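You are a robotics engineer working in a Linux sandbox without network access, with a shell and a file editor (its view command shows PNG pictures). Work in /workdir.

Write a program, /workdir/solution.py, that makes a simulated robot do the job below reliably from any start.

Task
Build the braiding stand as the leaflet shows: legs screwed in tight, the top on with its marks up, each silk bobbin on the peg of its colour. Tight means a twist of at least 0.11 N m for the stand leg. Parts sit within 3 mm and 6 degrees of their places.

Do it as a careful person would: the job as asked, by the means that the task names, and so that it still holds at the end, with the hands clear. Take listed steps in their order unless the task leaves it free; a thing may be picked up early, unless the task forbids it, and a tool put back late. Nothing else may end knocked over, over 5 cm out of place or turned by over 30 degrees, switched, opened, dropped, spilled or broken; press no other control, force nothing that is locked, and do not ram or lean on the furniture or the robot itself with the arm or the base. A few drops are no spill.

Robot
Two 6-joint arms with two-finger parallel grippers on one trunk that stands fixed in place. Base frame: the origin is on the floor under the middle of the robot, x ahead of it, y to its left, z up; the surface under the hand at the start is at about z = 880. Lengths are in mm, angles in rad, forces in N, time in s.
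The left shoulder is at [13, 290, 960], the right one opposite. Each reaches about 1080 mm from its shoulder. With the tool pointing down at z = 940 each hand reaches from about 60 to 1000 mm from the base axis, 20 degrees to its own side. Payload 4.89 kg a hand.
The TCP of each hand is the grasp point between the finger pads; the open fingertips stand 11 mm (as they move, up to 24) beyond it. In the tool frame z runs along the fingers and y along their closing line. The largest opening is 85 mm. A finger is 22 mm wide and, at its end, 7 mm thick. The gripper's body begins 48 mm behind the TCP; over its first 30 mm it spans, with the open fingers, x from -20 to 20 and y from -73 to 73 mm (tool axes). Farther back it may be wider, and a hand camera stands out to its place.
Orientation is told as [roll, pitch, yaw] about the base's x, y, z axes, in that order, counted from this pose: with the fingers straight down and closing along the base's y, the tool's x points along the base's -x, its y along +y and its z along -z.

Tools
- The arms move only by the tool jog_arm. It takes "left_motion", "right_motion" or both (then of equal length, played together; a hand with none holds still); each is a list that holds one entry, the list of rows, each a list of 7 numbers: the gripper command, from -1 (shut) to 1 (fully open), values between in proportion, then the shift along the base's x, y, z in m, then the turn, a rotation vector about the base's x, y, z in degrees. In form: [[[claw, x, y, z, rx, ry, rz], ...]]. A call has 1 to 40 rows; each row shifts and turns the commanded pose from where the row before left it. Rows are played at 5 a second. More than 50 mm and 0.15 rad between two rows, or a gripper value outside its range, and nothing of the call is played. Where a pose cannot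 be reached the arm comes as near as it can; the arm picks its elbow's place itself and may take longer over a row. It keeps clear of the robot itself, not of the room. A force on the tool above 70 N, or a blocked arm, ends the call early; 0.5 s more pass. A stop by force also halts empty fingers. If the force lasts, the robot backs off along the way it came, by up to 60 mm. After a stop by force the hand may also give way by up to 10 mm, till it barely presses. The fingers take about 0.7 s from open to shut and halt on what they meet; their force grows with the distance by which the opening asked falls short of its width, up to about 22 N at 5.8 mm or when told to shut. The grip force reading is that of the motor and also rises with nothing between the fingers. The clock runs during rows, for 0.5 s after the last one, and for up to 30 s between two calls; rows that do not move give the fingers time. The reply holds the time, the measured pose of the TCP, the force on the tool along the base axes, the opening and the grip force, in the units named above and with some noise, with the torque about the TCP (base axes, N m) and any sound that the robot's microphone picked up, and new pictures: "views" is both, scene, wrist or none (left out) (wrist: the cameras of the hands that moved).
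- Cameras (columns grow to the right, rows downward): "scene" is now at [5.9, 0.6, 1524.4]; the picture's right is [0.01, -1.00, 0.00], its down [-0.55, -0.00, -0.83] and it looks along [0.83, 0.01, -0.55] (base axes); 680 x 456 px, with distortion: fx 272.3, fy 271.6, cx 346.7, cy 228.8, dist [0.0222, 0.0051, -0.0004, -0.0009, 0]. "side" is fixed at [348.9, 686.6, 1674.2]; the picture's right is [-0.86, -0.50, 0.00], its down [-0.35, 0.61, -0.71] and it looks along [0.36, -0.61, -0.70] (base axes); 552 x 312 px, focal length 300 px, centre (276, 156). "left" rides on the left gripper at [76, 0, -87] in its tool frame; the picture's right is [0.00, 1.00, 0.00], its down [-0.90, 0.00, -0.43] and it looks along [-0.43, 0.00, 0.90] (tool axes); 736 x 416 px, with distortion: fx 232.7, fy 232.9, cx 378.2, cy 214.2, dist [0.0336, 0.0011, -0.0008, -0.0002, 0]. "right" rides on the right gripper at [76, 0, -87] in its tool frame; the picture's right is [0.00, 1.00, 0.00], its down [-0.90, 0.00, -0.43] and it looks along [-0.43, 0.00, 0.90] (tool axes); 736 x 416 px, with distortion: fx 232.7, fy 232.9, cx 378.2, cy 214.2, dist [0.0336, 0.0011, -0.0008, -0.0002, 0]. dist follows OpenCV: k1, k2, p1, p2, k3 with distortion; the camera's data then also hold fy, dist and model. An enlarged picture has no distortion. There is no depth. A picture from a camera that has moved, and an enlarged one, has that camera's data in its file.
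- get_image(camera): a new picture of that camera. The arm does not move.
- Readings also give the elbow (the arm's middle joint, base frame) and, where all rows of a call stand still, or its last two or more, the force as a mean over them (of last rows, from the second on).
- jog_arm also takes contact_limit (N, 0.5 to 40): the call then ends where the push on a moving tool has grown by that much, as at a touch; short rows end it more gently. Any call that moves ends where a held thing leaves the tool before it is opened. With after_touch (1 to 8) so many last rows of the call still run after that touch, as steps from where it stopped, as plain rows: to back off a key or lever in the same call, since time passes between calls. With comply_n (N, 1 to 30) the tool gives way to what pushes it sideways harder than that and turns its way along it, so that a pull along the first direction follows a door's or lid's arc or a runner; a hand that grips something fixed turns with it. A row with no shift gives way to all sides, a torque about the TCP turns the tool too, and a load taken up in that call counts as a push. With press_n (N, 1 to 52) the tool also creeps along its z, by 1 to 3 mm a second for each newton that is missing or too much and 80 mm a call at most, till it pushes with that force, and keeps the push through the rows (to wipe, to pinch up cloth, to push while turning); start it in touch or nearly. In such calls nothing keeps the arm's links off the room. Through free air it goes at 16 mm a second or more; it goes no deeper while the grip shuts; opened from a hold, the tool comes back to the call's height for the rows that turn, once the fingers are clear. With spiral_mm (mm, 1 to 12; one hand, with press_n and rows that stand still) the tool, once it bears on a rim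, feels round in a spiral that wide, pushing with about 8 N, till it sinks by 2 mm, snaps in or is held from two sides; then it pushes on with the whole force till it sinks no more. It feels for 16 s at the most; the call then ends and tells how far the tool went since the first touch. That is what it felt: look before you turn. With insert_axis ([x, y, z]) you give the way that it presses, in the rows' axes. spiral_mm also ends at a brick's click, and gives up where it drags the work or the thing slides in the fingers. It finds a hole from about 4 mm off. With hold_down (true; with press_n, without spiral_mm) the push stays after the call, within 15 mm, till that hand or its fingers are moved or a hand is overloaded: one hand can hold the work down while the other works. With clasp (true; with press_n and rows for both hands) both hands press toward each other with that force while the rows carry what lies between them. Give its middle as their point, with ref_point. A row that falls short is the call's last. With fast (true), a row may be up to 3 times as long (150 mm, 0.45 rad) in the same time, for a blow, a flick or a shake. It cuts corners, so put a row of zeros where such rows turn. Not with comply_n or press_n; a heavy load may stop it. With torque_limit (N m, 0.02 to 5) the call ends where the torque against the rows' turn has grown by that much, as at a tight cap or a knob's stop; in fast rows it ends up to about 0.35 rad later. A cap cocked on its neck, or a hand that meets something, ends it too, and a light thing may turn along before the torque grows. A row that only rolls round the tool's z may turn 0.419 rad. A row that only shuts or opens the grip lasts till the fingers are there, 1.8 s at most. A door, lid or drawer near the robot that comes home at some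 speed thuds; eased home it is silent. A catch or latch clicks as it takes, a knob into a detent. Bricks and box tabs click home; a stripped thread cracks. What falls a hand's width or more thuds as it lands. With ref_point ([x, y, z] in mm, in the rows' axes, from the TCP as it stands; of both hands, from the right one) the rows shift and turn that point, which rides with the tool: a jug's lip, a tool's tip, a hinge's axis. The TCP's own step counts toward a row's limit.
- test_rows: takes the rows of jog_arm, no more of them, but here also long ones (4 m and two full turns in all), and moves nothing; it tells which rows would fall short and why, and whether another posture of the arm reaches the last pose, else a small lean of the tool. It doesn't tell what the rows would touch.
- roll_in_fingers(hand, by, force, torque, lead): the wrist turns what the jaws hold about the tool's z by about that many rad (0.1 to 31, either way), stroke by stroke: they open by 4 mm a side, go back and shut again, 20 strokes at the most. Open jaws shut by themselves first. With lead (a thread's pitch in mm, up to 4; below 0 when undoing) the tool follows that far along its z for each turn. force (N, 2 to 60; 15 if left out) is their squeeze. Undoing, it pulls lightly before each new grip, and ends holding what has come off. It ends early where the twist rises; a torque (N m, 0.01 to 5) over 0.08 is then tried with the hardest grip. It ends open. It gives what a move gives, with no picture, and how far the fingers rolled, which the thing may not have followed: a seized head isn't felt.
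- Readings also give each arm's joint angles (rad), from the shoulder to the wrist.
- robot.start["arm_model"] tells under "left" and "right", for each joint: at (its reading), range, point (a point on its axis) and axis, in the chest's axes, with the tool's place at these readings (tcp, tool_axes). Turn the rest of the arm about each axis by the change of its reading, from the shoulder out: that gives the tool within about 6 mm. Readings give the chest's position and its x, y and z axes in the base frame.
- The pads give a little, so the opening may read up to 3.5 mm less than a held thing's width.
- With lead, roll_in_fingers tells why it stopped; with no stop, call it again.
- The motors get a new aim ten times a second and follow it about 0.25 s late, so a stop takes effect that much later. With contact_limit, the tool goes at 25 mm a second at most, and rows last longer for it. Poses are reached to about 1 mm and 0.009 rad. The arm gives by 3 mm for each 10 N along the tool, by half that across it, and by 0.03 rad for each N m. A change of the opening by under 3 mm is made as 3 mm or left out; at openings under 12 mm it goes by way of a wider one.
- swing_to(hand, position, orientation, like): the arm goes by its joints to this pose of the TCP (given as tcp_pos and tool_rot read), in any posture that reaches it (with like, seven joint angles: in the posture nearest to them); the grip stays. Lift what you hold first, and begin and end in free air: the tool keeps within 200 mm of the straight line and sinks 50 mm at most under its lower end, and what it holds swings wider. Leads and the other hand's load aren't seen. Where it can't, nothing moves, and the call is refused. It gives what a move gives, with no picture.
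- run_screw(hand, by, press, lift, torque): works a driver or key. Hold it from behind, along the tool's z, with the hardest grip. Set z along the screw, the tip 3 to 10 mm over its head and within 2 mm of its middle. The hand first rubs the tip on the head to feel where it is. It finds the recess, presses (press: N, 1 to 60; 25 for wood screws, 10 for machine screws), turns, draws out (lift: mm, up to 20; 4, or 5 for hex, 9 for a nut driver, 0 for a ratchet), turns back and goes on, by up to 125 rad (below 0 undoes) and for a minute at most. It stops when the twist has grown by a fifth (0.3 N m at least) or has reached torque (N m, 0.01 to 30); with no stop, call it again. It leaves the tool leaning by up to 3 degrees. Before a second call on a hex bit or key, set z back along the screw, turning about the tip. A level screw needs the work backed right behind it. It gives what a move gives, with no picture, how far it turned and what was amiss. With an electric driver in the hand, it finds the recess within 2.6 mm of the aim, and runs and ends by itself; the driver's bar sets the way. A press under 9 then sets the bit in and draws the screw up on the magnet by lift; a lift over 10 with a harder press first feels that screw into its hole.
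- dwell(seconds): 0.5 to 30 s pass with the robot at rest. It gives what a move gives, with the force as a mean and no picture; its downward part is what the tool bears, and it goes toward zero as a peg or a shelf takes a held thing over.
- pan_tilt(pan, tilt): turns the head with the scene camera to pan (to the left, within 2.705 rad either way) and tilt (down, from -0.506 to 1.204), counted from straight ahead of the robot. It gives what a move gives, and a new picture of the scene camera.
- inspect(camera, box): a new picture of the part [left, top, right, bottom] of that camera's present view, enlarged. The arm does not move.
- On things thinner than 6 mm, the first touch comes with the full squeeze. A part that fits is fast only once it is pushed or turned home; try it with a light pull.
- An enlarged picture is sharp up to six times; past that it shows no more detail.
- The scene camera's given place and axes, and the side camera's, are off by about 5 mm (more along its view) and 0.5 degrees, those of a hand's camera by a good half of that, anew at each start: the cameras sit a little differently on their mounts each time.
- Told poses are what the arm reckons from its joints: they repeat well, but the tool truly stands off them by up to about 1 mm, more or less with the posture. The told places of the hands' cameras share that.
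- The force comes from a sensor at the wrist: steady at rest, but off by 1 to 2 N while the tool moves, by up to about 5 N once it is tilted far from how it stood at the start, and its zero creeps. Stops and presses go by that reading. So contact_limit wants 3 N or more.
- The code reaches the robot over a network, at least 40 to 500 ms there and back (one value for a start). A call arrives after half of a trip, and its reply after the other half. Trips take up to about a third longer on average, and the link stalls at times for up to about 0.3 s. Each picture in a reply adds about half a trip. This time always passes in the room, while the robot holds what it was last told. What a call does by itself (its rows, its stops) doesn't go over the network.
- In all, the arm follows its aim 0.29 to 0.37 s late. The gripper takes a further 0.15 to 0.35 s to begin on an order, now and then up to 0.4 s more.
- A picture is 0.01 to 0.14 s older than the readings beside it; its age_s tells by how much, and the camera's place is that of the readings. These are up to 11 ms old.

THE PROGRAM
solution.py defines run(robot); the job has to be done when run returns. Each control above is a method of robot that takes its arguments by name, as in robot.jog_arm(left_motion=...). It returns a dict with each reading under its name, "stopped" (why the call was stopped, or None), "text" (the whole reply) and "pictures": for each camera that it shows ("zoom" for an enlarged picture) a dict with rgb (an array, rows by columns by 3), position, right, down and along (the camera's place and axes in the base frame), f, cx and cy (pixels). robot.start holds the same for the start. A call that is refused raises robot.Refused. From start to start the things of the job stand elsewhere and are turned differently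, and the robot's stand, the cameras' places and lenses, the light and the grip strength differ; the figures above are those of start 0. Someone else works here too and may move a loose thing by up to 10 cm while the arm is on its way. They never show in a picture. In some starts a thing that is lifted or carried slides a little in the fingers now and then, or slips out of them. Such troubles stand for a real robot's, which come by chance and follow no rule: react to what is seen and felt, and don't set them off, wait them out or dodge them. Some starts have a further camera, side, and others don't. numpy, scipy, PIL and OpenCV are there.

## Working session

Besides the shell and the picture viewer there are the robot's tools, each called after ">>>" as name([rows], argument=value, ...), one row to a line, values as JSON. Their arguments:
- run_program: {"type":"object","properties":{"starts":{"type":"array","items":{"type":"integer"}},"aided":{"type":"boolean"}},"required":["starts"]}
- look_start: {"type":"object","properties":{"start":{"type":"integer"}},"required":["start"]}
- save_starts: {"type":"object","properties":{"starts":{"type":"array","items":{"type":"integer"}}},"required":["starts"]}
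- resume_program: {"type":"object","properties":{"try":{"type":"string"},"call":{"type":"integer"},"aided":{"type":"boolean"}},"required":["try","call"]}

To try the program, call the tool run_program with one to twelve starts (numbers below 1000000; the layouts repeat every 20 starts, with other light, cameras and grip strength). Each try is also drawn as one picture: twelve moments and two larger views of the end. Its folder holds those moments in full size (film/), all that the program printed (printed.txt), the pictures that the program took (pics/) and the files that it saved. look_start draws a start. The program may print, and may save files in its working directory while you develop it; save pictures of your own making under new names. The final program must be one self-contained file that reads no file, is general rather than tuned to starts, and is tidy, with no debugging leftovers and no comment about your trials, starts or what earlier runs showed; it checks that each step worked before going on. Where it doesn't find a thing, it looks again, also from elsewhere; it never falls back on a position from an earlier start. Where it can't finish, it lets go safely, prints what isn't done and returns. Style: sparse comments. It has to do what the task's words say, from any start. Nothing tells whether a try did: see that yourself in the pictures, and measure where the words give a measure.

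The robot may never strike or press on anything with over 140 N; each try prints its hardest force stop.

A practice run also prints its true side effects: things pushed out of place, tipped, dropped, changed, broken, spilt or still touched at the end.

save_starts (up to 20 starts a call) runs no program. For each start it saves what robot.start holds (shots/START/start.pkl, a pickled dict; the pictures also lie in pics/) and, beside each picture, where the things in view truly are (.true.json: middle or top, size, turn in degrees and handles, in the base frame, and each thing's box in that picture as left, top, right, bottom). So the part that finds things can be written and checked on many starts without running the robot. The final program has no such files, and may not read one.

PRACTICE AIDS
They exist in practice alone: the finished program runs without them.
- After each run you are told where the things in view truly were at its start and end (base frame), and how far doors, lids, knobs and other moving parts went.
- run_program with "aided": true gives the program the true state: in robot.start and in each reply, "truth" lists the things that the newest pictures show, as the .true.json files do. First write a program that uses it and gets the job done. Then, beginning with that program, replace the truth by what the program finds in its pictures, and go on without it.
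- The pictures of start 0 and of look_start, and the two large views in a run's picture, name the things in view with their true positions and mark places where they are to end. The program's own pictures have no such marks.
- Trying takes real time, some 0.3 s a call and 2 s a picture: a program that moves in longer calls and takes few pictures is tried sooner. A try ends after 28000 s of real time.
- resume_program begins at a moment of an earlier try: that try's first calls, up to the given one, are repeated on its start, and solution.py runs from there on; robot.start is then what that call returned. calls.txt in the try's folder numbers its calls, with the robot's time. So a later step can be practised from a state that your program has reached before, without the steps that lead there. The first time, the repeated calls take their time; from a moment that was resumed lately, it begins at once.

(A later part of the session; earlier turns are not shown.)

```bash
cd /workdir; ls; ls src; cat src/build.sh 2>/dev/null || cat build.sh; cat src/a_geo.py src/b_parts.py
```

```text
__pycache__
build.sh
cols.pkl
data.py
dev.py
lib0.py
main.py
mont.py
mounts.pkl
mounts2.pkl
pics
runs
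shots
sim.py
solution.py
src
start0
t1.py
t10.py
t11.py
t12.py
t13.py
t14.py
t15.py
t16.py
t2.py
t3.py
t4.py
t5.py
t6.py
t7.py
t8.py
t9.py
t_core.py
v
a_geo.py
b_parts.py
c_vision.py
d_arm.py
e_hand.py
f_bench.py
g_job.py
cat src/[a-z]_*.py > main.py
"""Builds the braiding stand: four legs, the top, then each bobbin on the peg of its colour.

Lengths are in mm and angles in rad, in the robot's base frame.
"""
import copy

import cv2
import numpy as np
from scipy.spatial.transform import Rotation

X, Y, Z = np.eye(3)
DOWN = np.diag([-1.0, 1.0, -1.0])


# ---------------------------------------------------------------- geometry

def unit(v):
    return v / np.maximum(np.linalg.norm(v, axis=-1, keepdims=True), 1e-9)


def length(v):
    return np.linalg.norm(v, axis=-1)


def turn(rotvec):
    return Rotation.from_rotvec(rotvec).as_matrix()


def rotvec(R):
    return Rotation.from_matrix(R).as_rotvec()


def swing(a, b):
    """The shortest rotation that takes direction a to direction b."""
    axis = np.cross(a, b)
    return turn(unit(axis) * np.arctan2(length(axis), np.dot(a, b)))


def heading(angle):
    return np.stack([np.cos(angle), np.sin(angle), np.zeros_like(angle)], -1)


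def circle(n):
    return np.arange(n) * 2 * np.pi / n


def wrap(angle, period=2 * np.pi):
    return (angle + period / 2) % period - period / 2


class Pose:
    def __init__(self, t, R=np.eye(3)):
        self.t, self.R = np.zeros(3) + t, np.array(R, float)

    def __call__(self, points):
        return np.asarray(points, float) @ self.R.T + self.t

    def __matmul__(self, other):
        return Pose(self(other.t), self.R @ other.R)

    def __add__(self, shift):
        return Pose(self.t + shift, self.R)

    def inv(self):
        return Pose(-self.R.T @ self.t, self.R.T)

    def local(self, points):
        return (points - self.t) @ self.R

    @property
    def axis(self):
        return self.R[:, 2]

    @property
    def yaw(self):
        return np.arctan2(self.R[1, 0], self.R[0, 0])

    @property
    def tilt(self):
        return np.arccos(np.clip(self.R[2, 2], -1, 1))


def level(t, yaw=0.0):
    return Pose(t, turn(Z * yaw))


# ---------------------------------------------------------------- the parts

# hue and its tolerance in degrees, least and most saturation
COLOURS = {
    'red': (-1, 11, 0.36, 1.1), 'yellow': (49, 9.5, 0.54, 1.1), 'green': (124, 25, 0.23, 1.1),
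    'blue': (221, 14, 0.32, 1.1), 'dark': (23, 7, 0.14, 0.74), 'light': (35.5, 7, 0.2, 0.63),
    'grey': (0, 360, -1, 0.23),
}
CORNERS = np.array([[-1, 1, 0], [1, 1, 0], [1, -1, 0], [-1, -1, 0]], float)
SILKS = ('red', 'blue', 'yellow', 'green')
IS, NOT, AROUND = range(3)


def spiral(n):
    return (np.arange(n) + 0.5) / n, heading(np.arange(n) * 2.39996)


def disc(r0, r1, z, n, centre=0, up=1):
    s, out = spiral(n)
    return out * np.sqrt(r0 ** 2 + s * (r1 ** 2 - r0 ** 2))[:, None] + Z * z + centre, np.tile(Z * up, (n, 1))


def tube(r, z0, z1, n):
    s, out = spiral(n)
    return out * r + Z * (z0 + s * (z1 - z0))[:, None], out


def rim(r, z, gap, n, up=1):
    s, out = spiral(n)
    normals = out * np.sqrt(1 - s ** 2)[:, None] + Z * up * s[:, None]
    return out * r + Z * z + normals * gap, normals


def sheet(half_x, half_y, nx, ny, centre=0):
    points = np.array([[x, y, 0] for x in np.linspace(-half_x, half_x, nx) for y in np.linspace(-half_y, half_y, ny)])
    return points + centre, np.tile(Z, (len(points), 1))


def border(half_x, half_y, nx, ny, centre=0):
    return join(sheet(half_x, half_y, 2, ny, centre), sheet(half_x, half_y, nx, 2, centre))


def ring(r, z, n, centre=0, facing=None):
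    """Points and tangents of a circle; with an eye point, only the arc that faces it."""
    out = heading(circle(n))
    points = out * r + Z * z + centre
    keep = np.ones(n, bool) if facing is None else (unit(facing - points) * out).sum(1) > 0.08
    return points[keep], np.cross(Z, out)[keep]


def line(a, b, n):
    return np.linspace(a, b, n), np.tile(unit(np.subtract(b, a)), (n, 1))


def flanks(eye, r, z0, z1, n):
    aside = np.arccos(min(1, r / max(length(eye[:2]), 1e-6)))
    sides = heading(np.arctan2(eye[1], eye[0]) + np.array([-aside, aside])) * r
    return join(*(line(side + Z * z0, side + Z * z1, n) for side in sides))


def rectangle(half_x, half_y, nx, ny, centre=0, corner=15):
    return join(*(line(s * half_x * X - (half_y - corner) * Y + centre, s * half_x * X + (half_y - corner) * Y + centre, ny)
                  for s in (-1, 1)),
                *(line(s * half_y * Y - (half_x - corner) * X + centre, s * half_y * Y + (half_x - corner) * X + centre, nx)
                  for s in (-1, 1)))


def block(eye, half_x, half_y, height, nx, ny, centre=0):
    """The silhouette of a block whose upper face lies at centre."""
    points, tangents = rectangle(half_x, half_y, nx, ny, centre, 6)
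    outward = np.sign(points - centre) * (X + Y - np.abs(tangents))
    return points - Z * height * (((eye - points) * outward).sum(1, keepdims=True) > 0), tangents


def join(*pieces):
    return tuple(np.concatenate(column) for column in zip(*pieces))


def moved(pose, points, directions):
    return pose(points), directions @ pose.R.T


def balls(points, radius):
    return np.c_[points, np.full(len(points), radius)]


def slant(point, lean, back=0):
    """A tool pose that points at point from back mm away, leaning by so many degrees."""
    R = turn(Y * np.radians(lean)) @ DOWN
    return Pose(point - back * R[:, 2], R)


def lying(tilt, height, n):
    return [(turn(Z * yaw) @ turn(Y * np.radians(tilt)), height) for yaw in circle(n)]


class Grasps:
    """Tool poses in a part's frame with their costs; each is tried all round the part's axis."""

    def __init__(self, opening, width, kinds):
        self.opening, self.width = opening, width
        self.tools = [level(0, yaw) @ tool for tool, _ in kinds for yaw in circle(24)]
        self.t, self.R = np.array([tool.t for tool in self.tools]), np.array([tool.R for tool in self.tools])
        self.costs = np.repeat([cost for _, cost in kinds], 24)


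class Part:
    """skin: what colour shows where. outline: the edges seen from an eye point.
    solids: boxes (centre, three half sizes) and cylinders (centre, radius and half height).
    rests: the ways it can lie, each a rotation and the height of its middle.
    rise: how far above a grasp the hand hovers. hover: how far above its seat the part does."""
    pose = seat = None
    done = False
    marks = []
    middle = np.zeros(3)
    probes = np.zeros((1, 3))
    balls = np.zeros((0, 4))
    reaches = (4, 2.5, 1.5, 0.8)
    enough, evident = 0.62, 0.68
    ends = (Pose(0),)
    wobble = twisting = 0.0
    last_seen = np.array([650, 80, 900.0])

    @property
    def centre(self):
        return self.pose(self.middle)

    def lose(self):
        if self.pose:
            self.last_seen = self.centre * [1, 1, 0] + Z * 900
        self.pose = self.seat = None
        self.done = False

    def obstacles(self):
        return [(self.pose @ Pose(centre), np.array(half, float)) for centre, half in self.solids]


class Base(Part):
    """Its origin is the middle of its upper face."""
    name, colour, radius = 'base', 'dark', 110
    thickness = 24
    holes = CORNERS * 37
    pegs = dict(zip(SILKS, CORNERS * [36, 102, 0]))
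    skin = [('dark', IS, *join(sheet(64, 66, 4, 4), sheet(66, 122, 2, 7), sheet(6, 124, 2, 7))),
            ('dark', NOT, *border(84, 144, 5, 9)),
            *((colour, IS, *disc(11, 20, 0, 14, peg)) for colour, peg in pegs.items())]
    solids = [([0, 0, -12], [70, 130, 12]), *((peg + Z * 13, [4, 13]) for peg in pegs.values())]
    rests, step, probes = lying(0, 24, 24), 12, CORNERS * 50

    def outline(self, eye):
        return join(rectangle(70, 130, 15, 30), *(ring(4.1, 0.2, 14, hole) for hole in self.holes),
                    *(ring(21, 0.2, 40, peg) for peg in self.pegs.values()))


class Board(Part):
    """Its origin is the middle of its upper face."""
    name, colour, radius = 'board', 'grey', 450
    thickness = 12
    rack = np.array([100.0, -280, 18])
    slots = rack + np.outer([90, 30, -30, -90], Y)
    skin = [('grey', IS, *border(136, 428, 7, 18)), ('grey', NOT, *sheet(3, 420, 2, 18, [-158, 0, -12])),
            ('grey', NOT, *sheet(135, 452, 10, 2)), ('grey', NOT, *sheet(3, 150, 2, 8, [158, 270, 0])),
            ('light', IS, *sheet(15, 108, 2, 8, rack))]
    solids = [([0, 0, -6], [148, 441, 6]), (rack - Z * 9, [22, 115, 9])]
    reaches = (12, 8, 5, 2.5, 1.2)

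    def outline(self, eye):
        return join(block(eye, 147.5, 440.5, 12, 15, 40), block(eye, 22, 115, 18, 4, 20, self.rack),
                    *(ring(4.5, 0, 12, slot) for slot in self.slots))


class Leaflet(Part):
    """A card on an easel; its origin is the middle of its front foot."""
    name, colour, radius = 'leaflet', 'grey', 250
    face = Pose([76.5, 0, 132.5], turn(-Y * np.pi / 3))
    skin = [('grey', IS, *moved(face, *join(sheet(140, 3, 14, 2, Y * 201), sheet(60, 3, 8, 2, [80, -201, 0])))),
            ('grey', IS, *moved(face, *sheet(3, 200, 2, 20, X * 143))),
            ('grey', NOT, *moved(face, *sheet(5, 200, 2, 20, X * 170))),
            ('grey', NOT, *moved(face, *sheet(140, 4, 14, 2, Y * 221))),
            ('grey', NOT, *moved(face, *sheet(70, 4, 10, 2, [70, -221, 0])))]
    reaches = (12, 8, 5, 2.5, 1.2)

    def outline(self, eye):
        return moved(self.face, *rectangle(153, 210, 25, 25))

    def obstacles(self):
        return [(self.pose @ self.face @ Pose(Z * -60), np.array([153, 210, 60.0]))]

    def hides(self, eye, point):
        a, b = (self.pose @ self.face).local(np.array([eye, point]))
        return a[2] > 0 > b[2] and (np.abs(a + (b - a) * a[2] / (a[2] - b[2]))[:2] < [153, 210]).all()


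class Leg(Part):
    """Its origin is the middle of the foot: the stud lies below, the tenon ends 166 above."""
    name, colour, radius = 'leg', 'light', 100
    middle = Z * 80.0
    skin = [('light', IS, *tube(10, 3, 147, 70)),
            ('light', IS, *join(tube(4, 153, 163, 10), tube(11, 135, 149, 16))),
            ('light', AROUND, *tube(16, 10, 150, 110)),
            ('light', AROUND, *join(rim(12, 0, 5, 40, -1), tube(11, 159, 166, 12), rim(5, 166, 5, 16)))]
    solids = [(Z * 75, [12, 75]), (Z * 78, [5, 88])]
    balls = np.r_[balls(np.outer(np.linspace(10, 140, 10), Z), 13), balls([Z * 161, Z * -5], 5)]
    rests = lying(0, 85, 1) + lying(90, 12, 24) + lying(70, 35, 16) + lying(40, 68, 12)
    step, probes, enough = 10, np.outer([-60, 0, 60], Z), 0.52
    in_line = [Grasps(44, 24, [(slant(Z * 125, 0), 0)])]
    grasps = in_line + [Grasps(44, 24, [(slant(Z * 122, side * lean, back), 12) for side in (-1, 1)
                                        for lean, back in ((20, 4), (35, 20), (45, 20), (55, 20))])]
    rise, hover, force = 78, 30, 4
    wobble = 0.02
    loose_height, lead, travel = 5, 1.25 / (2 * np.pi), 8 * np.pi
    screwed = 0.0

    def outline(self, eye):
        pieces = [flanks(eye, 12, 1, 16, 8), flanks(eye, 10.5, 32, 88, 12), flanks(eye, 12, 103, 149, 14),
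                  flanks(eye, 5, 152, 163, 4), ring(12, 0, 40, facing=eye if eye[2] > 0 else None),
                  ring(12, 150, 40, facing=eye if eye[2] < 150 else None)]
        if eye[2] > 190:
            pieces += [ring(5, 164, 16), ring(3, 166, 10)]
        return join(*pieces)


class Top(Part):
    """Its origin is the middle of the marked face."""
    name, colour, radius = 'top', 'dark', 85
    middle = Z * -9.0
    skin = [('dark', IS, *join(disc(33, 44, 0, 20), disc(60, 72, 0, 40))),
            ('dark', NOT, *disc(0, 9, -9, 8)),
            ('dark', AROUND, *join(rim(74, 0, 5, 70), rim(74, -18, 5, 70, -1), tube(79, -18, 0, 30)))]
    marks = [('pale', IS, np.concatenate([heading(circle(4)) * r for r in (55, 58, 61, 67)]), np.tile(Z, (16, 1))),
             ('hole', IS, *join(*(disc(0, 4, 0, 5, hole) for hole in Base.holes)))]
    solids = [(middle, [74, 9])]
    balls = np.r_[balls(heading(circle(28)) * 65 + middle, 9.5), balls(heading(circle(14)) * 42 + middle, 9.5)]
    rests, step, probes = lying(0, 9, 1), 10, heading(circle(4)) * 55
    grasps = [Grasps(72, 55, [(slant([0, side * 46.5, 4.5], 0), 0) for side in (-1, 1)])]
    rise, hover, force = 38, 42, 10
    wobble, twisting = 0.005, 0.02

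    def outline(self, eye):
        return join(ring(74, 0, 72), ring(21.9, 0, 30), ring(74, -18, 72, facing=eye),
                    *(ring(5.4, 0, 16, hole) for hole in Base.holes))


class Bobbin(Part):
    radius = 32
    solids = [([0, 0, 0], [18, 20])]
    balls = np.r_[balls([heading(a) * 11 + Z * z for a in circle(8) for z in (-13, 13)], 7), balls([[0, 0, 0]], 18)]
    rests, step = lying(0, 20, 1) + lying(90, 18, 12)[:6], 8
    ends = (Pose(0), Pose(0, turn(X * np.pi)))
    by_side = [(end @ slant(Z, lean, 12), abs(lean + 15) / 25)
               for end in ends for lean in (-55, -45, -33, -22, -12, 0, 12, 22, 33, 45, 55)]
    by_ends = [(Pose(0, turn(X * side * np.pi / 2)) @ slant(0 * Z, 0, 10), 3) for side in (-1, 1)]
    grasps = [Grasps(54, 36, by_side), Grasps(45, 36, [(tool, cost + 3) for tool, cost in by_side]),
              Grasps(54, 40, by_ends)]
    rise, hover, force = 50, 48, 10
    wobble = 0.01

    def __init__(self, colour):
        self.name, self.colour = colour + ' bobbin', colour
        self.skin = [(colour, IS, *tube(18, -11, 11, 60)),
                     ('light', IS, *join(tube(18, 14, 19, 20), tube(18, -19, -14, 20),
                                         disc(7, 17, 20, 16), disc(7, 17, -20, 16, up=-1))),
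                     (colour + ' light', AROUND, *join(tube(22, -20, 20, 50), rim(18, 20, 4, 40), rim(18, -20, 4, 40, -1)))]

    def outline(self, eye):
        pieces = [flanks(eye, 18, -18, 18, 10), ring(18, 12.5, 40, facing=eye), ring(18, -12.5, 40, facing=eye)]
        for end in (-1, 1):
            if eye[2] * end > 20 + 0.15 * length(eye):
                pieces += [ring(17.9, 20 * end, 40), ring(5.4, 20 * end, 16)]
            else:
                pieces.append(ring(17.9, 20 * end, 40, facing=eye))
        return join(*pieces)


class Tenons(Part):
    """The upper ends of the four legs, in the frame of the base."""
    name, radius = 'legs', 0
    middle = Z * 155.0
    skin = [('light', IS, *join(*(moved(Pose(hole), *tube(4, 153, 163, 12)) for hole in Base.holes)))]

    def outline(self, eye):
        return join(*(moved(Pose(hole), *join(ring(12, 150, 30), ring(5, 164, 14), ring(3, 166, 10),
                                              flanks(eye - hole, 5, 152, 163, 4))) for hole in Base.holes))
```

```bash
cd /workdir; cat src/c_vision.py src/d_arm.py
```

```text
# ---------------------------------------------------------------- seeing

def camera_pose(picture):
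    return Pose(picture['position'], np.transpose([picture[k] for k in ('right', 'down', 'along')]))


class View:
    """A picture with its camera. mount corrects the told camera pose, in the camera's own axes."""

    def __init__(self, picture, mount):
        self.image = cv2.GaussianBlur(picture['rgb'].astype(np.float32), (0, 0), 0.8)
        self.size = np.array(self.image.shape[1::-1])
        self.told = camera_pose(picture)
        self.focal = np.array([picture['f'], picture.get('fy', picture['f'])])
        self.middle = np.array([picture['cx'], picture['cy']])
        self.dist = picture.get('dist')
        self.clear = np.ones(self.image.shape[:2], np.float32)
        self.maps = {}
        self.correct(mount)

    def correct(self, mount):
        self.eye = self.told @ Pose(mount[:3], turn(mount[3:]))

    def project(self, points):
        local = self.eye.local(points)
        xy = np.clip(local[..., :2] / np.maximum(local[..., 2:], 1), -4, 4)
        if self.dist is not None:
            k1, k2, p1, p2, k3 = self.dist
            x, y = xy[..., 0], xy[..., 1]
            r2 = x * x + y * y
            radial = 1 + r2 * (k1 + r2 * (k2 + r2 * k3))
            xy = np.stack([x * radial + 2 * p1 * x * y + p2 * (r2 + 2 * x * x),
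                           y * radial + 2 * p2 * x * y + p1 * (r2 + 2 * y * y)], -1)
        return xy * self.focal + self.middle

    def sample(self, image, uv):
        grid = uv.reshape(len(uv), -1, 2).astype(np.float32)
        return cv2.remap(image, grid, None, cv2.INTER_LINEAR).reshape(uv.shape[:-1] + image.shape[2:])

    def without(self, spheres):
        """This view with all that the spheres cover left out."""
        view = copy.copy(self)
        view.clear = self.clear.copy()
        spheres = spheres[self.eye.local(spheres[:, :3])[:, 2] > spheres[:, 3] + 8]
        rays = unit(spheres[:, :3] - self.eye.t)
        across = unit(np.cross(rays, self.eye.R[:, 0]))
        discs = heading(circle(12)) @ np.stack([across, np.cross(rays, across), rays], 1)
        for edge in self.project(spheres[:, None, :3] + discs * spheres[:, None, 3:]):
            cv2.fillConvexPoly(view.clear, np.round(edge).astype(np.int32), 0)
        return view

    def colour(self, name):
        """How much each pixel looks like the named material, from 0 to 1."""
        if 'hsv' not in self.maps:
            self.maps['hsv'] = cv2.split(cv2.cvtColor(self.image, cv2.COLOR_RGB2HSV))
        if name not in self.maps:
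            hue, saturation, value = self.maps['hsv']
            if ' ' in name:
                share = np.maximum(*map(self.colour, name.split()))
            elif name in ('hole', 'pale'):
                wood = self.colour('dark')
                around = cv2.blur(value * wood, (61, 61)) / (cv2.blur(wood, (61, 61)) + 1e-3) + 1
                share = (0.85 - value / around) * 4 if name == 'hole' else (value / around - 1.04) * 6
            else:
                centre, tolerance, least, most = COLOURS[name]
                share = np.minimum((tolerance - np.abs(wrap(hue - centre, 360))) / 3,
                                   np.minimum(saturation - least, most - saturation) / 0.06)
                share = np.minimum(share + 0.5, (value - 15) / 15)
            self.maps[name] = np.clip(share, 0, 1).astype(np.float32)
        return self.maps[name]

    def edges(self, points, tangents, reach):
        """Looks across an expected outline for edges within reach (mm).
        Gives the pixels per mm of shift, the offsets, their weights and which points are in sight."""
        uv = self.project(points)
        jacobian = np.stack([self.project(points + 0.1 * axis) - uv for axis in np.eye(3)], -1) * 10
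        along = unit((jacobian @ tangents[..., None])[..., 0])
        across = along[:, ::-1] * [1, -1]
        gain = (across[:, None] @ jacobian)[:, 0]
        span = np.maximum(reach * length(gain), 2.5)
        steps = np.linspace(-1, 1, 25)
        probes = uv[:, None] + (steps * span[:, None])[..., None] * across[:, None]
        gap = np.maximum(1, span / 12)[:, None, None] * across[:, None]
        contrast = length(sum(self.sample(self.image, probes + gap + k * along[:, None])
                              - self.sample(self.image, probes - gap + k * along[:, None]) for k in (-1.5, 0, 1.5)) / 3)
        before, here, after = contrast[:, :-2], contrast[:, 1:-1], contrast[:, 2:]
        peaks = here * (here > before) * (here >= after)
        best = np.arange(len(uv)), (np.sqrt(peaks) * np.exp(-steps[1:-1] ** 2)).argmax(1)
        fraction = 0.5 * (before - after)[best] / np.minimum((before - 2 * here + after)[best], -1e-3)
        offset = (steps[1:-1][best[1]] + np.clip(fraction, -1, 1) / 12) * span
        seen = self.sample(self.clear, probes[:, ::12]).min(1) > 0.99
        weight = seen * np.clip((peaks[best] - 4) / 12, 0, 1) / (1 + (3 * offset / span) ** 2) ** 2
        return gain, offset, weight, seen


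def likeness(views, part, t, R, skin=None):
    """How well the colours agree with the part at each of many poses: about 0.9 if so, 0.5 if out of sight."""
    skin = skin or part.skin
    total = 0
    for colour, mode, points, normals in skin:
        placed = t[:, None] + points @ R.transpose(0, 2, 1)
        agreed = sighted = unseen = 0
        for view in views:
            eye = np.einsum('nji,nj->ni', R, view.eye.t - t)
            facing = (eye @ normals.T - (points * normals).sum(1)) / length(eye - part.middle)[:, None]
            weight = np.abs(facing) < 0.25 if mode == AROUND else np.clip(5 * facing - 0.4, 0, 1)
            uv = view.project(placed)
            hit = view.sample(view.colour(colour), uv)
            seen = weight * view.sample(view.clear, uv)
            agreed = agreed + (seen * (hit if mode == IS else 1 - hit)).sum(1)
            sighted = sighted + seen.sum(1)
            unseen = np.maximum(unseen, 0.06 * weight.sum(1) + 0.1)
        total = total + np.log(0.08 + 0.92 * (agreed + 0.5 * unseen) / (sighted + unseen))
    return np.exp(total / len(skin))


def nudged(pose, frame, change):
    """The pose after shifts and turns that are given in the axes of frame and about its origin."""
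    R = turn(change[..., 3:] @ frame.R.T)
    return frame.t + change[..., :3] @ frame.R.T + R @ (pose.t - frame.t), R @ pose.R


def match_colours(views, part, guess, doubt, frame):
    """An evolutionary search around the guess for the pose whose colours fit best."""
    rng = np.random.default_rng(0)
    trials = rng.normal(size=(300, 6))
    trials[0] = 0
    for step in 0.6 * 0.62 ** np.arange(8):
        fitness = likeness(views, part, *nudged(guess, frame, trials * doubt)) - 0.002 * (trials ** 2).sum(1)
        best = trials[np.argsort(-fitness)[:10]]
        trials = np.r_[best, np.repeat(best, 10, 0) + step * rng.normal(size=(100, 6))]
    return best[0] * doubt


def match_edges(views, part, guess, doubt, frame, change, reaches, mount=None, mount_doubt=0):
    """Fits the outline to the pictures; a mount that is given is fitted with it, in place.
    Gives the change of pose and how well it is borne out by edges, from 0 to 1."""
    x = np.r_[change, np.zeros(6)]
    prior = 1 / (np.r_[doubt, np.zeros(6) + mount_doubt] + 1e-6) ** 2
    first_mount = None if mount is None else mount.copy()
    for reach in np.repeat(reaches, 2):
        pose = Pose(*nudged(guess, frame, x[:6]))
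        H, b, sighted, agreed = np.diag(prior), -prior * x, 0, 0
        for view in views:
            points, tangents = part.outline(pose.local(view.eye.t))
            points = pose(points)
            gain, offset, weight, seen = view.edges(points, tangents @ pose.R.T, reach)
            A = np.c_[gain @ frame.R, np.cross(points - frame(x[:3]), gain) @ frame.R,
                      -gain @ view.told.R, -np.cross(points - view.eye.t, gain) @ view.told.R]
            sighted, agreed = sighted + seen.sum(), agreed + np.sqrt(weight).sum()
            weight = weight / (1 + (0.2 * length(gain)) ** 2)
            H, b = H + A.T @ (A * weight[:, None]), b + A.T @ (weight * offset)
        x += np.linalg.solve(H, b)
        if mount is not None:
            mount[:] = first_mount + x[6:]
            for view in views:
                view.correct(mount)
    return x[:6], agreed / max(sighted, 40)


def spread(shift, height, tilt=0.0, yaw=0.0):
    return np.array([shift, shift, height, tilt, tilt, yaw])


def locate(views, part, guess, doubt, frame=None, tries=8):
    """The part's pose near a guess, with a score from 0 to 1."""
    frame = frame or Pose(guess(part.middle))
    by_colour = match_colours(views, part, guess, doubt, frame)
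    scatter = np.random.default_rng(0).normal(size=(tries, 6)) * np.minimum(0.6 * doubt, spread(1, 1.2, 0.01, 0.01) * part.reaches[0])
    scatter[:2] = 0
    fits = []
    for k in range(tries):
        change = scatter[k] + by_colour * (k % 3 != 1)
        change, support = match_edges(views, part, guess, doubt, frame, change, part.reaches)
        pose = Pose(*nudged(guess, frame, change))
        if part.marks:
            turned = pose.R @ turn(np.outer(np.radians(np.arange(-45, 45)), Z))
            scores = likeness(views, part, np.tile(pose.t, (len(turned), 1)), turned, part.marks)
            pose = Pose(pose.t, turned[scores.argmax()])
            change, support = match_edges(views, part, pose, doubt, frame, np.zeros(6), (2.5, 1.5, 0.8))
            pose = Pose(*nudged(pose, frame, change))
        fits.append((likeness(views, part, pose.t[None], pose.R[None])[0], support, pose))
    colours, support, pose = max(fits, key=lambda fit: fit[0] * (0.05 + fit[1]) ** 2)
    return pose, np.sqrt(colours * support)


def detect(view, part, floor, count=3):
    """Rough poses of the part anywhere in the picture, as if it rested at the height of floor."""
    grid = np.mgrid[290:1020:part.step, -700:850:part.step, 0:1].reshape(3, -1).T + Z * floor
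    uv = view.project(grid)
    grid = grid[((uv > -40) & (uv < view.size + 40)).all(1)]
    if not len(grid):
        return []
    scale = view.focal[0] / length(grid.mean(0) - view.eye.t)
    box = 2 * int(scale * part.step) + 1
    nearby = cv2.blur(view.colour(part.colour) * view.clear, (box, box))
    found = []
    for R, height in part.rests:
        amount = sum(view.sample(nearby, view.project(grid + Z * height + R @ point)) for point in part.probes)
        order = np.argsort(-amount)[:min(800, (amount > 0.15 * len(part.probes)).sum())]
        if len(order):
            origins = grid[order] + Z * height - R @ part.middle
            scores = likeness([view], part, origins, np.broadcast_to(R, (len(order), 3, 3)))
            found += [(scores[i], Pose(origins[i], R)) for i in np.argsort(-scores)[:40]]
    poses = []
    for score, pose in sorted(found, key=lambda item: -item[0]):
        if score > 0.4 and all(length(pose(part.middle) - other(part.middle)) > 2.5 * part.step for other in poses):
            poses.append(pose)
            if len(poses) == count:
                break
    return poses


class Camera:
    def __init__(self, robot, name):
        picture = robot.start['pictures'][name]
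        self.robot, self.name = robot, name
        self.size = np.array(picture['rgb'].shape[1::-1])
        self.focal, self.middle = picture['f'], np.array([picture['cx'], picture['cy']])
        self.mount = np.zeros(6)

    def wide(self):
        return View(self.robot.get_image(camera=self.name)['pictures'][self.name], self.mount)

    def close(self, eye, points, margin):
        """An enlarged view of these points from the camera's present pose, eye."""
        local = eye.local(np.atleast_2d(points))
        depth = np.maximum(local[:, 2:], 20)
        low, high = (np.clip((local[:, :2] + side * margin) / depth * self.focal + self.middle, 0, self.size)
                     for side in (-1, 1))
        low, high = low.min(0), high.max(0)
        half = self.size / 2 * np.clip(((high - low) / self.size).max(), 1 / 6, 0.98)
        centre = np.clip((low + high) / 2, half, self.size - half)
        box = [int(edge) for edge in (*(centre - half), *(centre + half))]
        return View(self.robot.inspect(camera=self.name, box=box)['pictures']['zoom'], self.mount)


# ---------------------------------------------------------------- arms and paths

TWIST = 2.95


def hand_balls(opening):
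    """Spheres that cover the gripper and its camera, in the tool frame."""
    half = opening / 2
    tip = np.sqrt(57.5 ** 2 - (half - 5.7) ** 2) - 33
    finger = np.array([(x, half + 3.7, tip - back, 4) for x in (-7.5, 0, 7.5) for back in (3, 12, 22, 33)]
                      + [(0, half + 7.5, tip - back, 7.5) for back in (14, 25, 35)]
                      + [(x, half + y, tip - back, 12) for x in (-8, 8) for y, back in ((8, 47), (20, 50))]
                      + [(0, half / 2 + 35, tip / 2 - 60, 15), (0, 47, -76, 19), (0, 22, -75, 21)])
    body = [(0, 0, -105, 42), (0, 0, -140, 46), (0, 0, -175, 48), (0, 0, -210, 50),
            (78, 0, -97, 23), (52, 0, -115, 20), (-40, 0, -95, 25), (-40, 0, -115, 25)]
    return np.r_[finger, finger * [1, -1, 1, 1], body]


def carried(spheres, t, R):
    """The spheres at each of many poses."""
    centres = t[:, None] + spheres[:, :3] @ R.transpose(0, 2, 1)
    return np.concatenate([centres, np.broadcast_to(spheres[:, 3:], centres.shape[:2] + (1,))], -1)


def placed(spheres, pose):
    return np.c_[pose(spheres[:, :3]), spheres[:, 3]]


def gaps(spheres, obstacles, far=50):
    """The clearance, up to far, between each set of spheres and each obstacle."""
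    result = np.full((len(spheres), len(obstacles)), float(far))
    low = (spheres[..., :3] - spheres[..., 3:]).min(0)
    high = (spheres[..., :3] + spheres[..., 3:]).max(0)
    for k, (pose, half) in enumerate(obstacles):
        extent = np.abs(pose.R) @ half[[0, -2, -1]] + far
        near = spheres[:, ((low < pose.t + extent) & (high > pose.t - extent)).all(1)]
        if near.size:
            p = np.abs(pose.local(near[..., :3]))
            d = (p if len(half) == 3 else np.stack([length(p[..., :2]), p[..., 2]], -1)) - half
            distance = length(np.maximum(d, 0)) + np.minimum(d.max(-1), 0) - near[..., 3]
            result[:, k] = np.minimum(distance.min(1), far)
    return result


def unpack(states):
    """Tool poses from states: position, lean about x and y, and yaw."""
    return states[:, :3], turn(states[:, 3:] * [1, 1, 0]) @ turn(states[:, 3:] * Z) @ DOWN


def sweep(states):
    """Roughly how far the hand's parts travel between these states."""
    steps = np.diff(states, axis=0)
    return np.maximum(length(steps[:, :3]), 130 * length(steps[:, 3:]))


def resample(states, spans):
    """States spread evenly, at most one unit apart, along a line whose pieces have these spans."""
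    marks = np.r_[0, np.cumsum(spans + 1e-9)]
    stops = np.linspace(0, marks[-1], int(np.ceil(marks[-1])) + 1)
    return np.stack([np.interp(stops, marks, column) for column in states.T], 1)


class Arm:
    def __init__(self, root):
        self.root = np.array(root, float)
        self.side = np.sign(root[1])

    def solve(self, t, R):
        """For tool poses: the reach to spare, the wrist's twist, the arm's bearing and spheres for its links."""
        wrist = t - 242 * R[..., 2]
        out = wrist - self.root
        bearing = np.arctan2(out[:, 1], out[:, 0]) + self.side * np.arcsin(134 / np.maximum(length(out[:, :2]), 134))
        across = heading(bearing + np.pi / 2)
        back = unit(np.cross(across, R[..., 2]))
        twist = np.arctan2((np.cross(R[..., 0], back) * R[..., 2]).sum(1), (R[..., 0] * back).sum(1))
        knuckle = wrist + 100 * back
        forearm = knuckle + self.side * 134 * across
        links = np.stack([wrist, knuckle, (knuckle + forearm) / 2, forearm], 1)
        spheres = np.concatenate([links, np.full((len(t), 4, 1), 62)], -1)
        return 817 - length(forearm - self.root), twist, bearing, spheres

    def twist(self, pose):
        return self.solve(pose.t[None], pose.R[None])[1][0]

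    def state(self, pose):
        lean = swing(-Z, pose.axis)
        _, twist, bearing, _ = self.solve(pose.t[None], pose.R[None])
        about = twist[0] + bearing[0]
        return np.r_[pose.t, rotvec(lean)[:2], about + wrap(Pose(0, lean.T @ pose.R @ DOWN).yaw - about)]

    def strain(self, t, R, spheres, obstacles, clutter, rise):
        """What it costs to come straight down to these tool poses from rise above; infinite where it can't be done."""
        cost = np.zeros(len(t))
        for lift in np.linspace(0, rise, 5):
            fit = np.flatnonzero(np.isfinite(cost) & (R[:, 2, 2] < -0.5))
            spare, twist, _, links = self.solve(t[fit] + Z * lift, R[fit])
            able = (spare > 5) & (np.abs(twist) < TWIST)
            fit, worst = fit[able], np.full(len(t), np.inf)
            if len(fit):
                body = np.concatenate([carried(spheres, t[fit] + Z * lift, R[fit]), links[able]], 1)
                gap = gaps(body, obstacles, 16)
                here = (((16 - gap) / 6) ** 2).sum(1) + (16 - gaps(body, clutter, 16)).sum(1) / 40
                worst[fit] = np.where(gap.min(1) > 0.8, here + np.clip(3 - spare[able] / 15, 0, 3), np.inf)
            cost = np.maximum(cost, worst)
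        return cost

    def route(self, start, goal, spheres, obstacles, loaded):
        """Tool poses, one for each row, that lead round the obstacles; None if no way is found."""
        def clearance(states):
            t, R = unpack(states)
            spare, twist, _, links = self.solve(t, R)
            able = spare.min() > 2 and np.abs(twist).max() < 3.03 and np.abs(np.diff(twist)).max() < 1
            return able, gaps(np.concatenate([carried(spheres, t, R), links], 1), obstacles)

        a, b = self.state(start), self.state(goal)
        ends = clearance(np.array([a, b]))[1]
        rng = np.random.default_rng(0)
        ways = [np.array([a, b])]
        for rise, count in ((0, 60), (25, 60), (50, 50), (85, 40), (130, 30), (190, 30), (260, 30)):
            a2, b2 = a.copy(), b.copy()
            a2[2] = b2[2] = max(a[2], b[2]) + rise
            ways += [np.array(way) for way in ([a, a2, b2, b], [a, a2, b], [a, b2, b])]
            for _ in range(count):
                via = a2 + (b2 - a2) * np.repeat(rng.random(2), 3) + np.r_[rng.normal(size=2) * 110, 0, 0, 0, 0]
                ways.append(np.array([a, a2, via, b2, b]))
        ways.sort(key=lambda way: sweep(way).sum() + 2 * loaded * way[:, 2].max())
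        for margin in (24, 10):
            needed = np.minimum(margin, ends.min(0) - 1)
            for way in ways:
                rough = resample(way, sweep(way) / 45)
                if len(rough) > 2 and (clearance(rough)[1] < needed).any():
                    continue
                states = resample(way, sweep(way) / 7)
                able, gap = clearance(states)
                if able and (gap >= needed).all():
                    stride = np.minimum(8 + 0.8 * np.maximum(gap.min(1), 0), 32 if loaded else 45)
                    spans = np.maximum(sweep(states) / stride[1:], length(np.diff(states[:, 3:], axis=0)) / 0.125)
                    return [Pose(t, R) for t, R in zip(*unpack(resample(states, spans)[1:]))]
        return None
```

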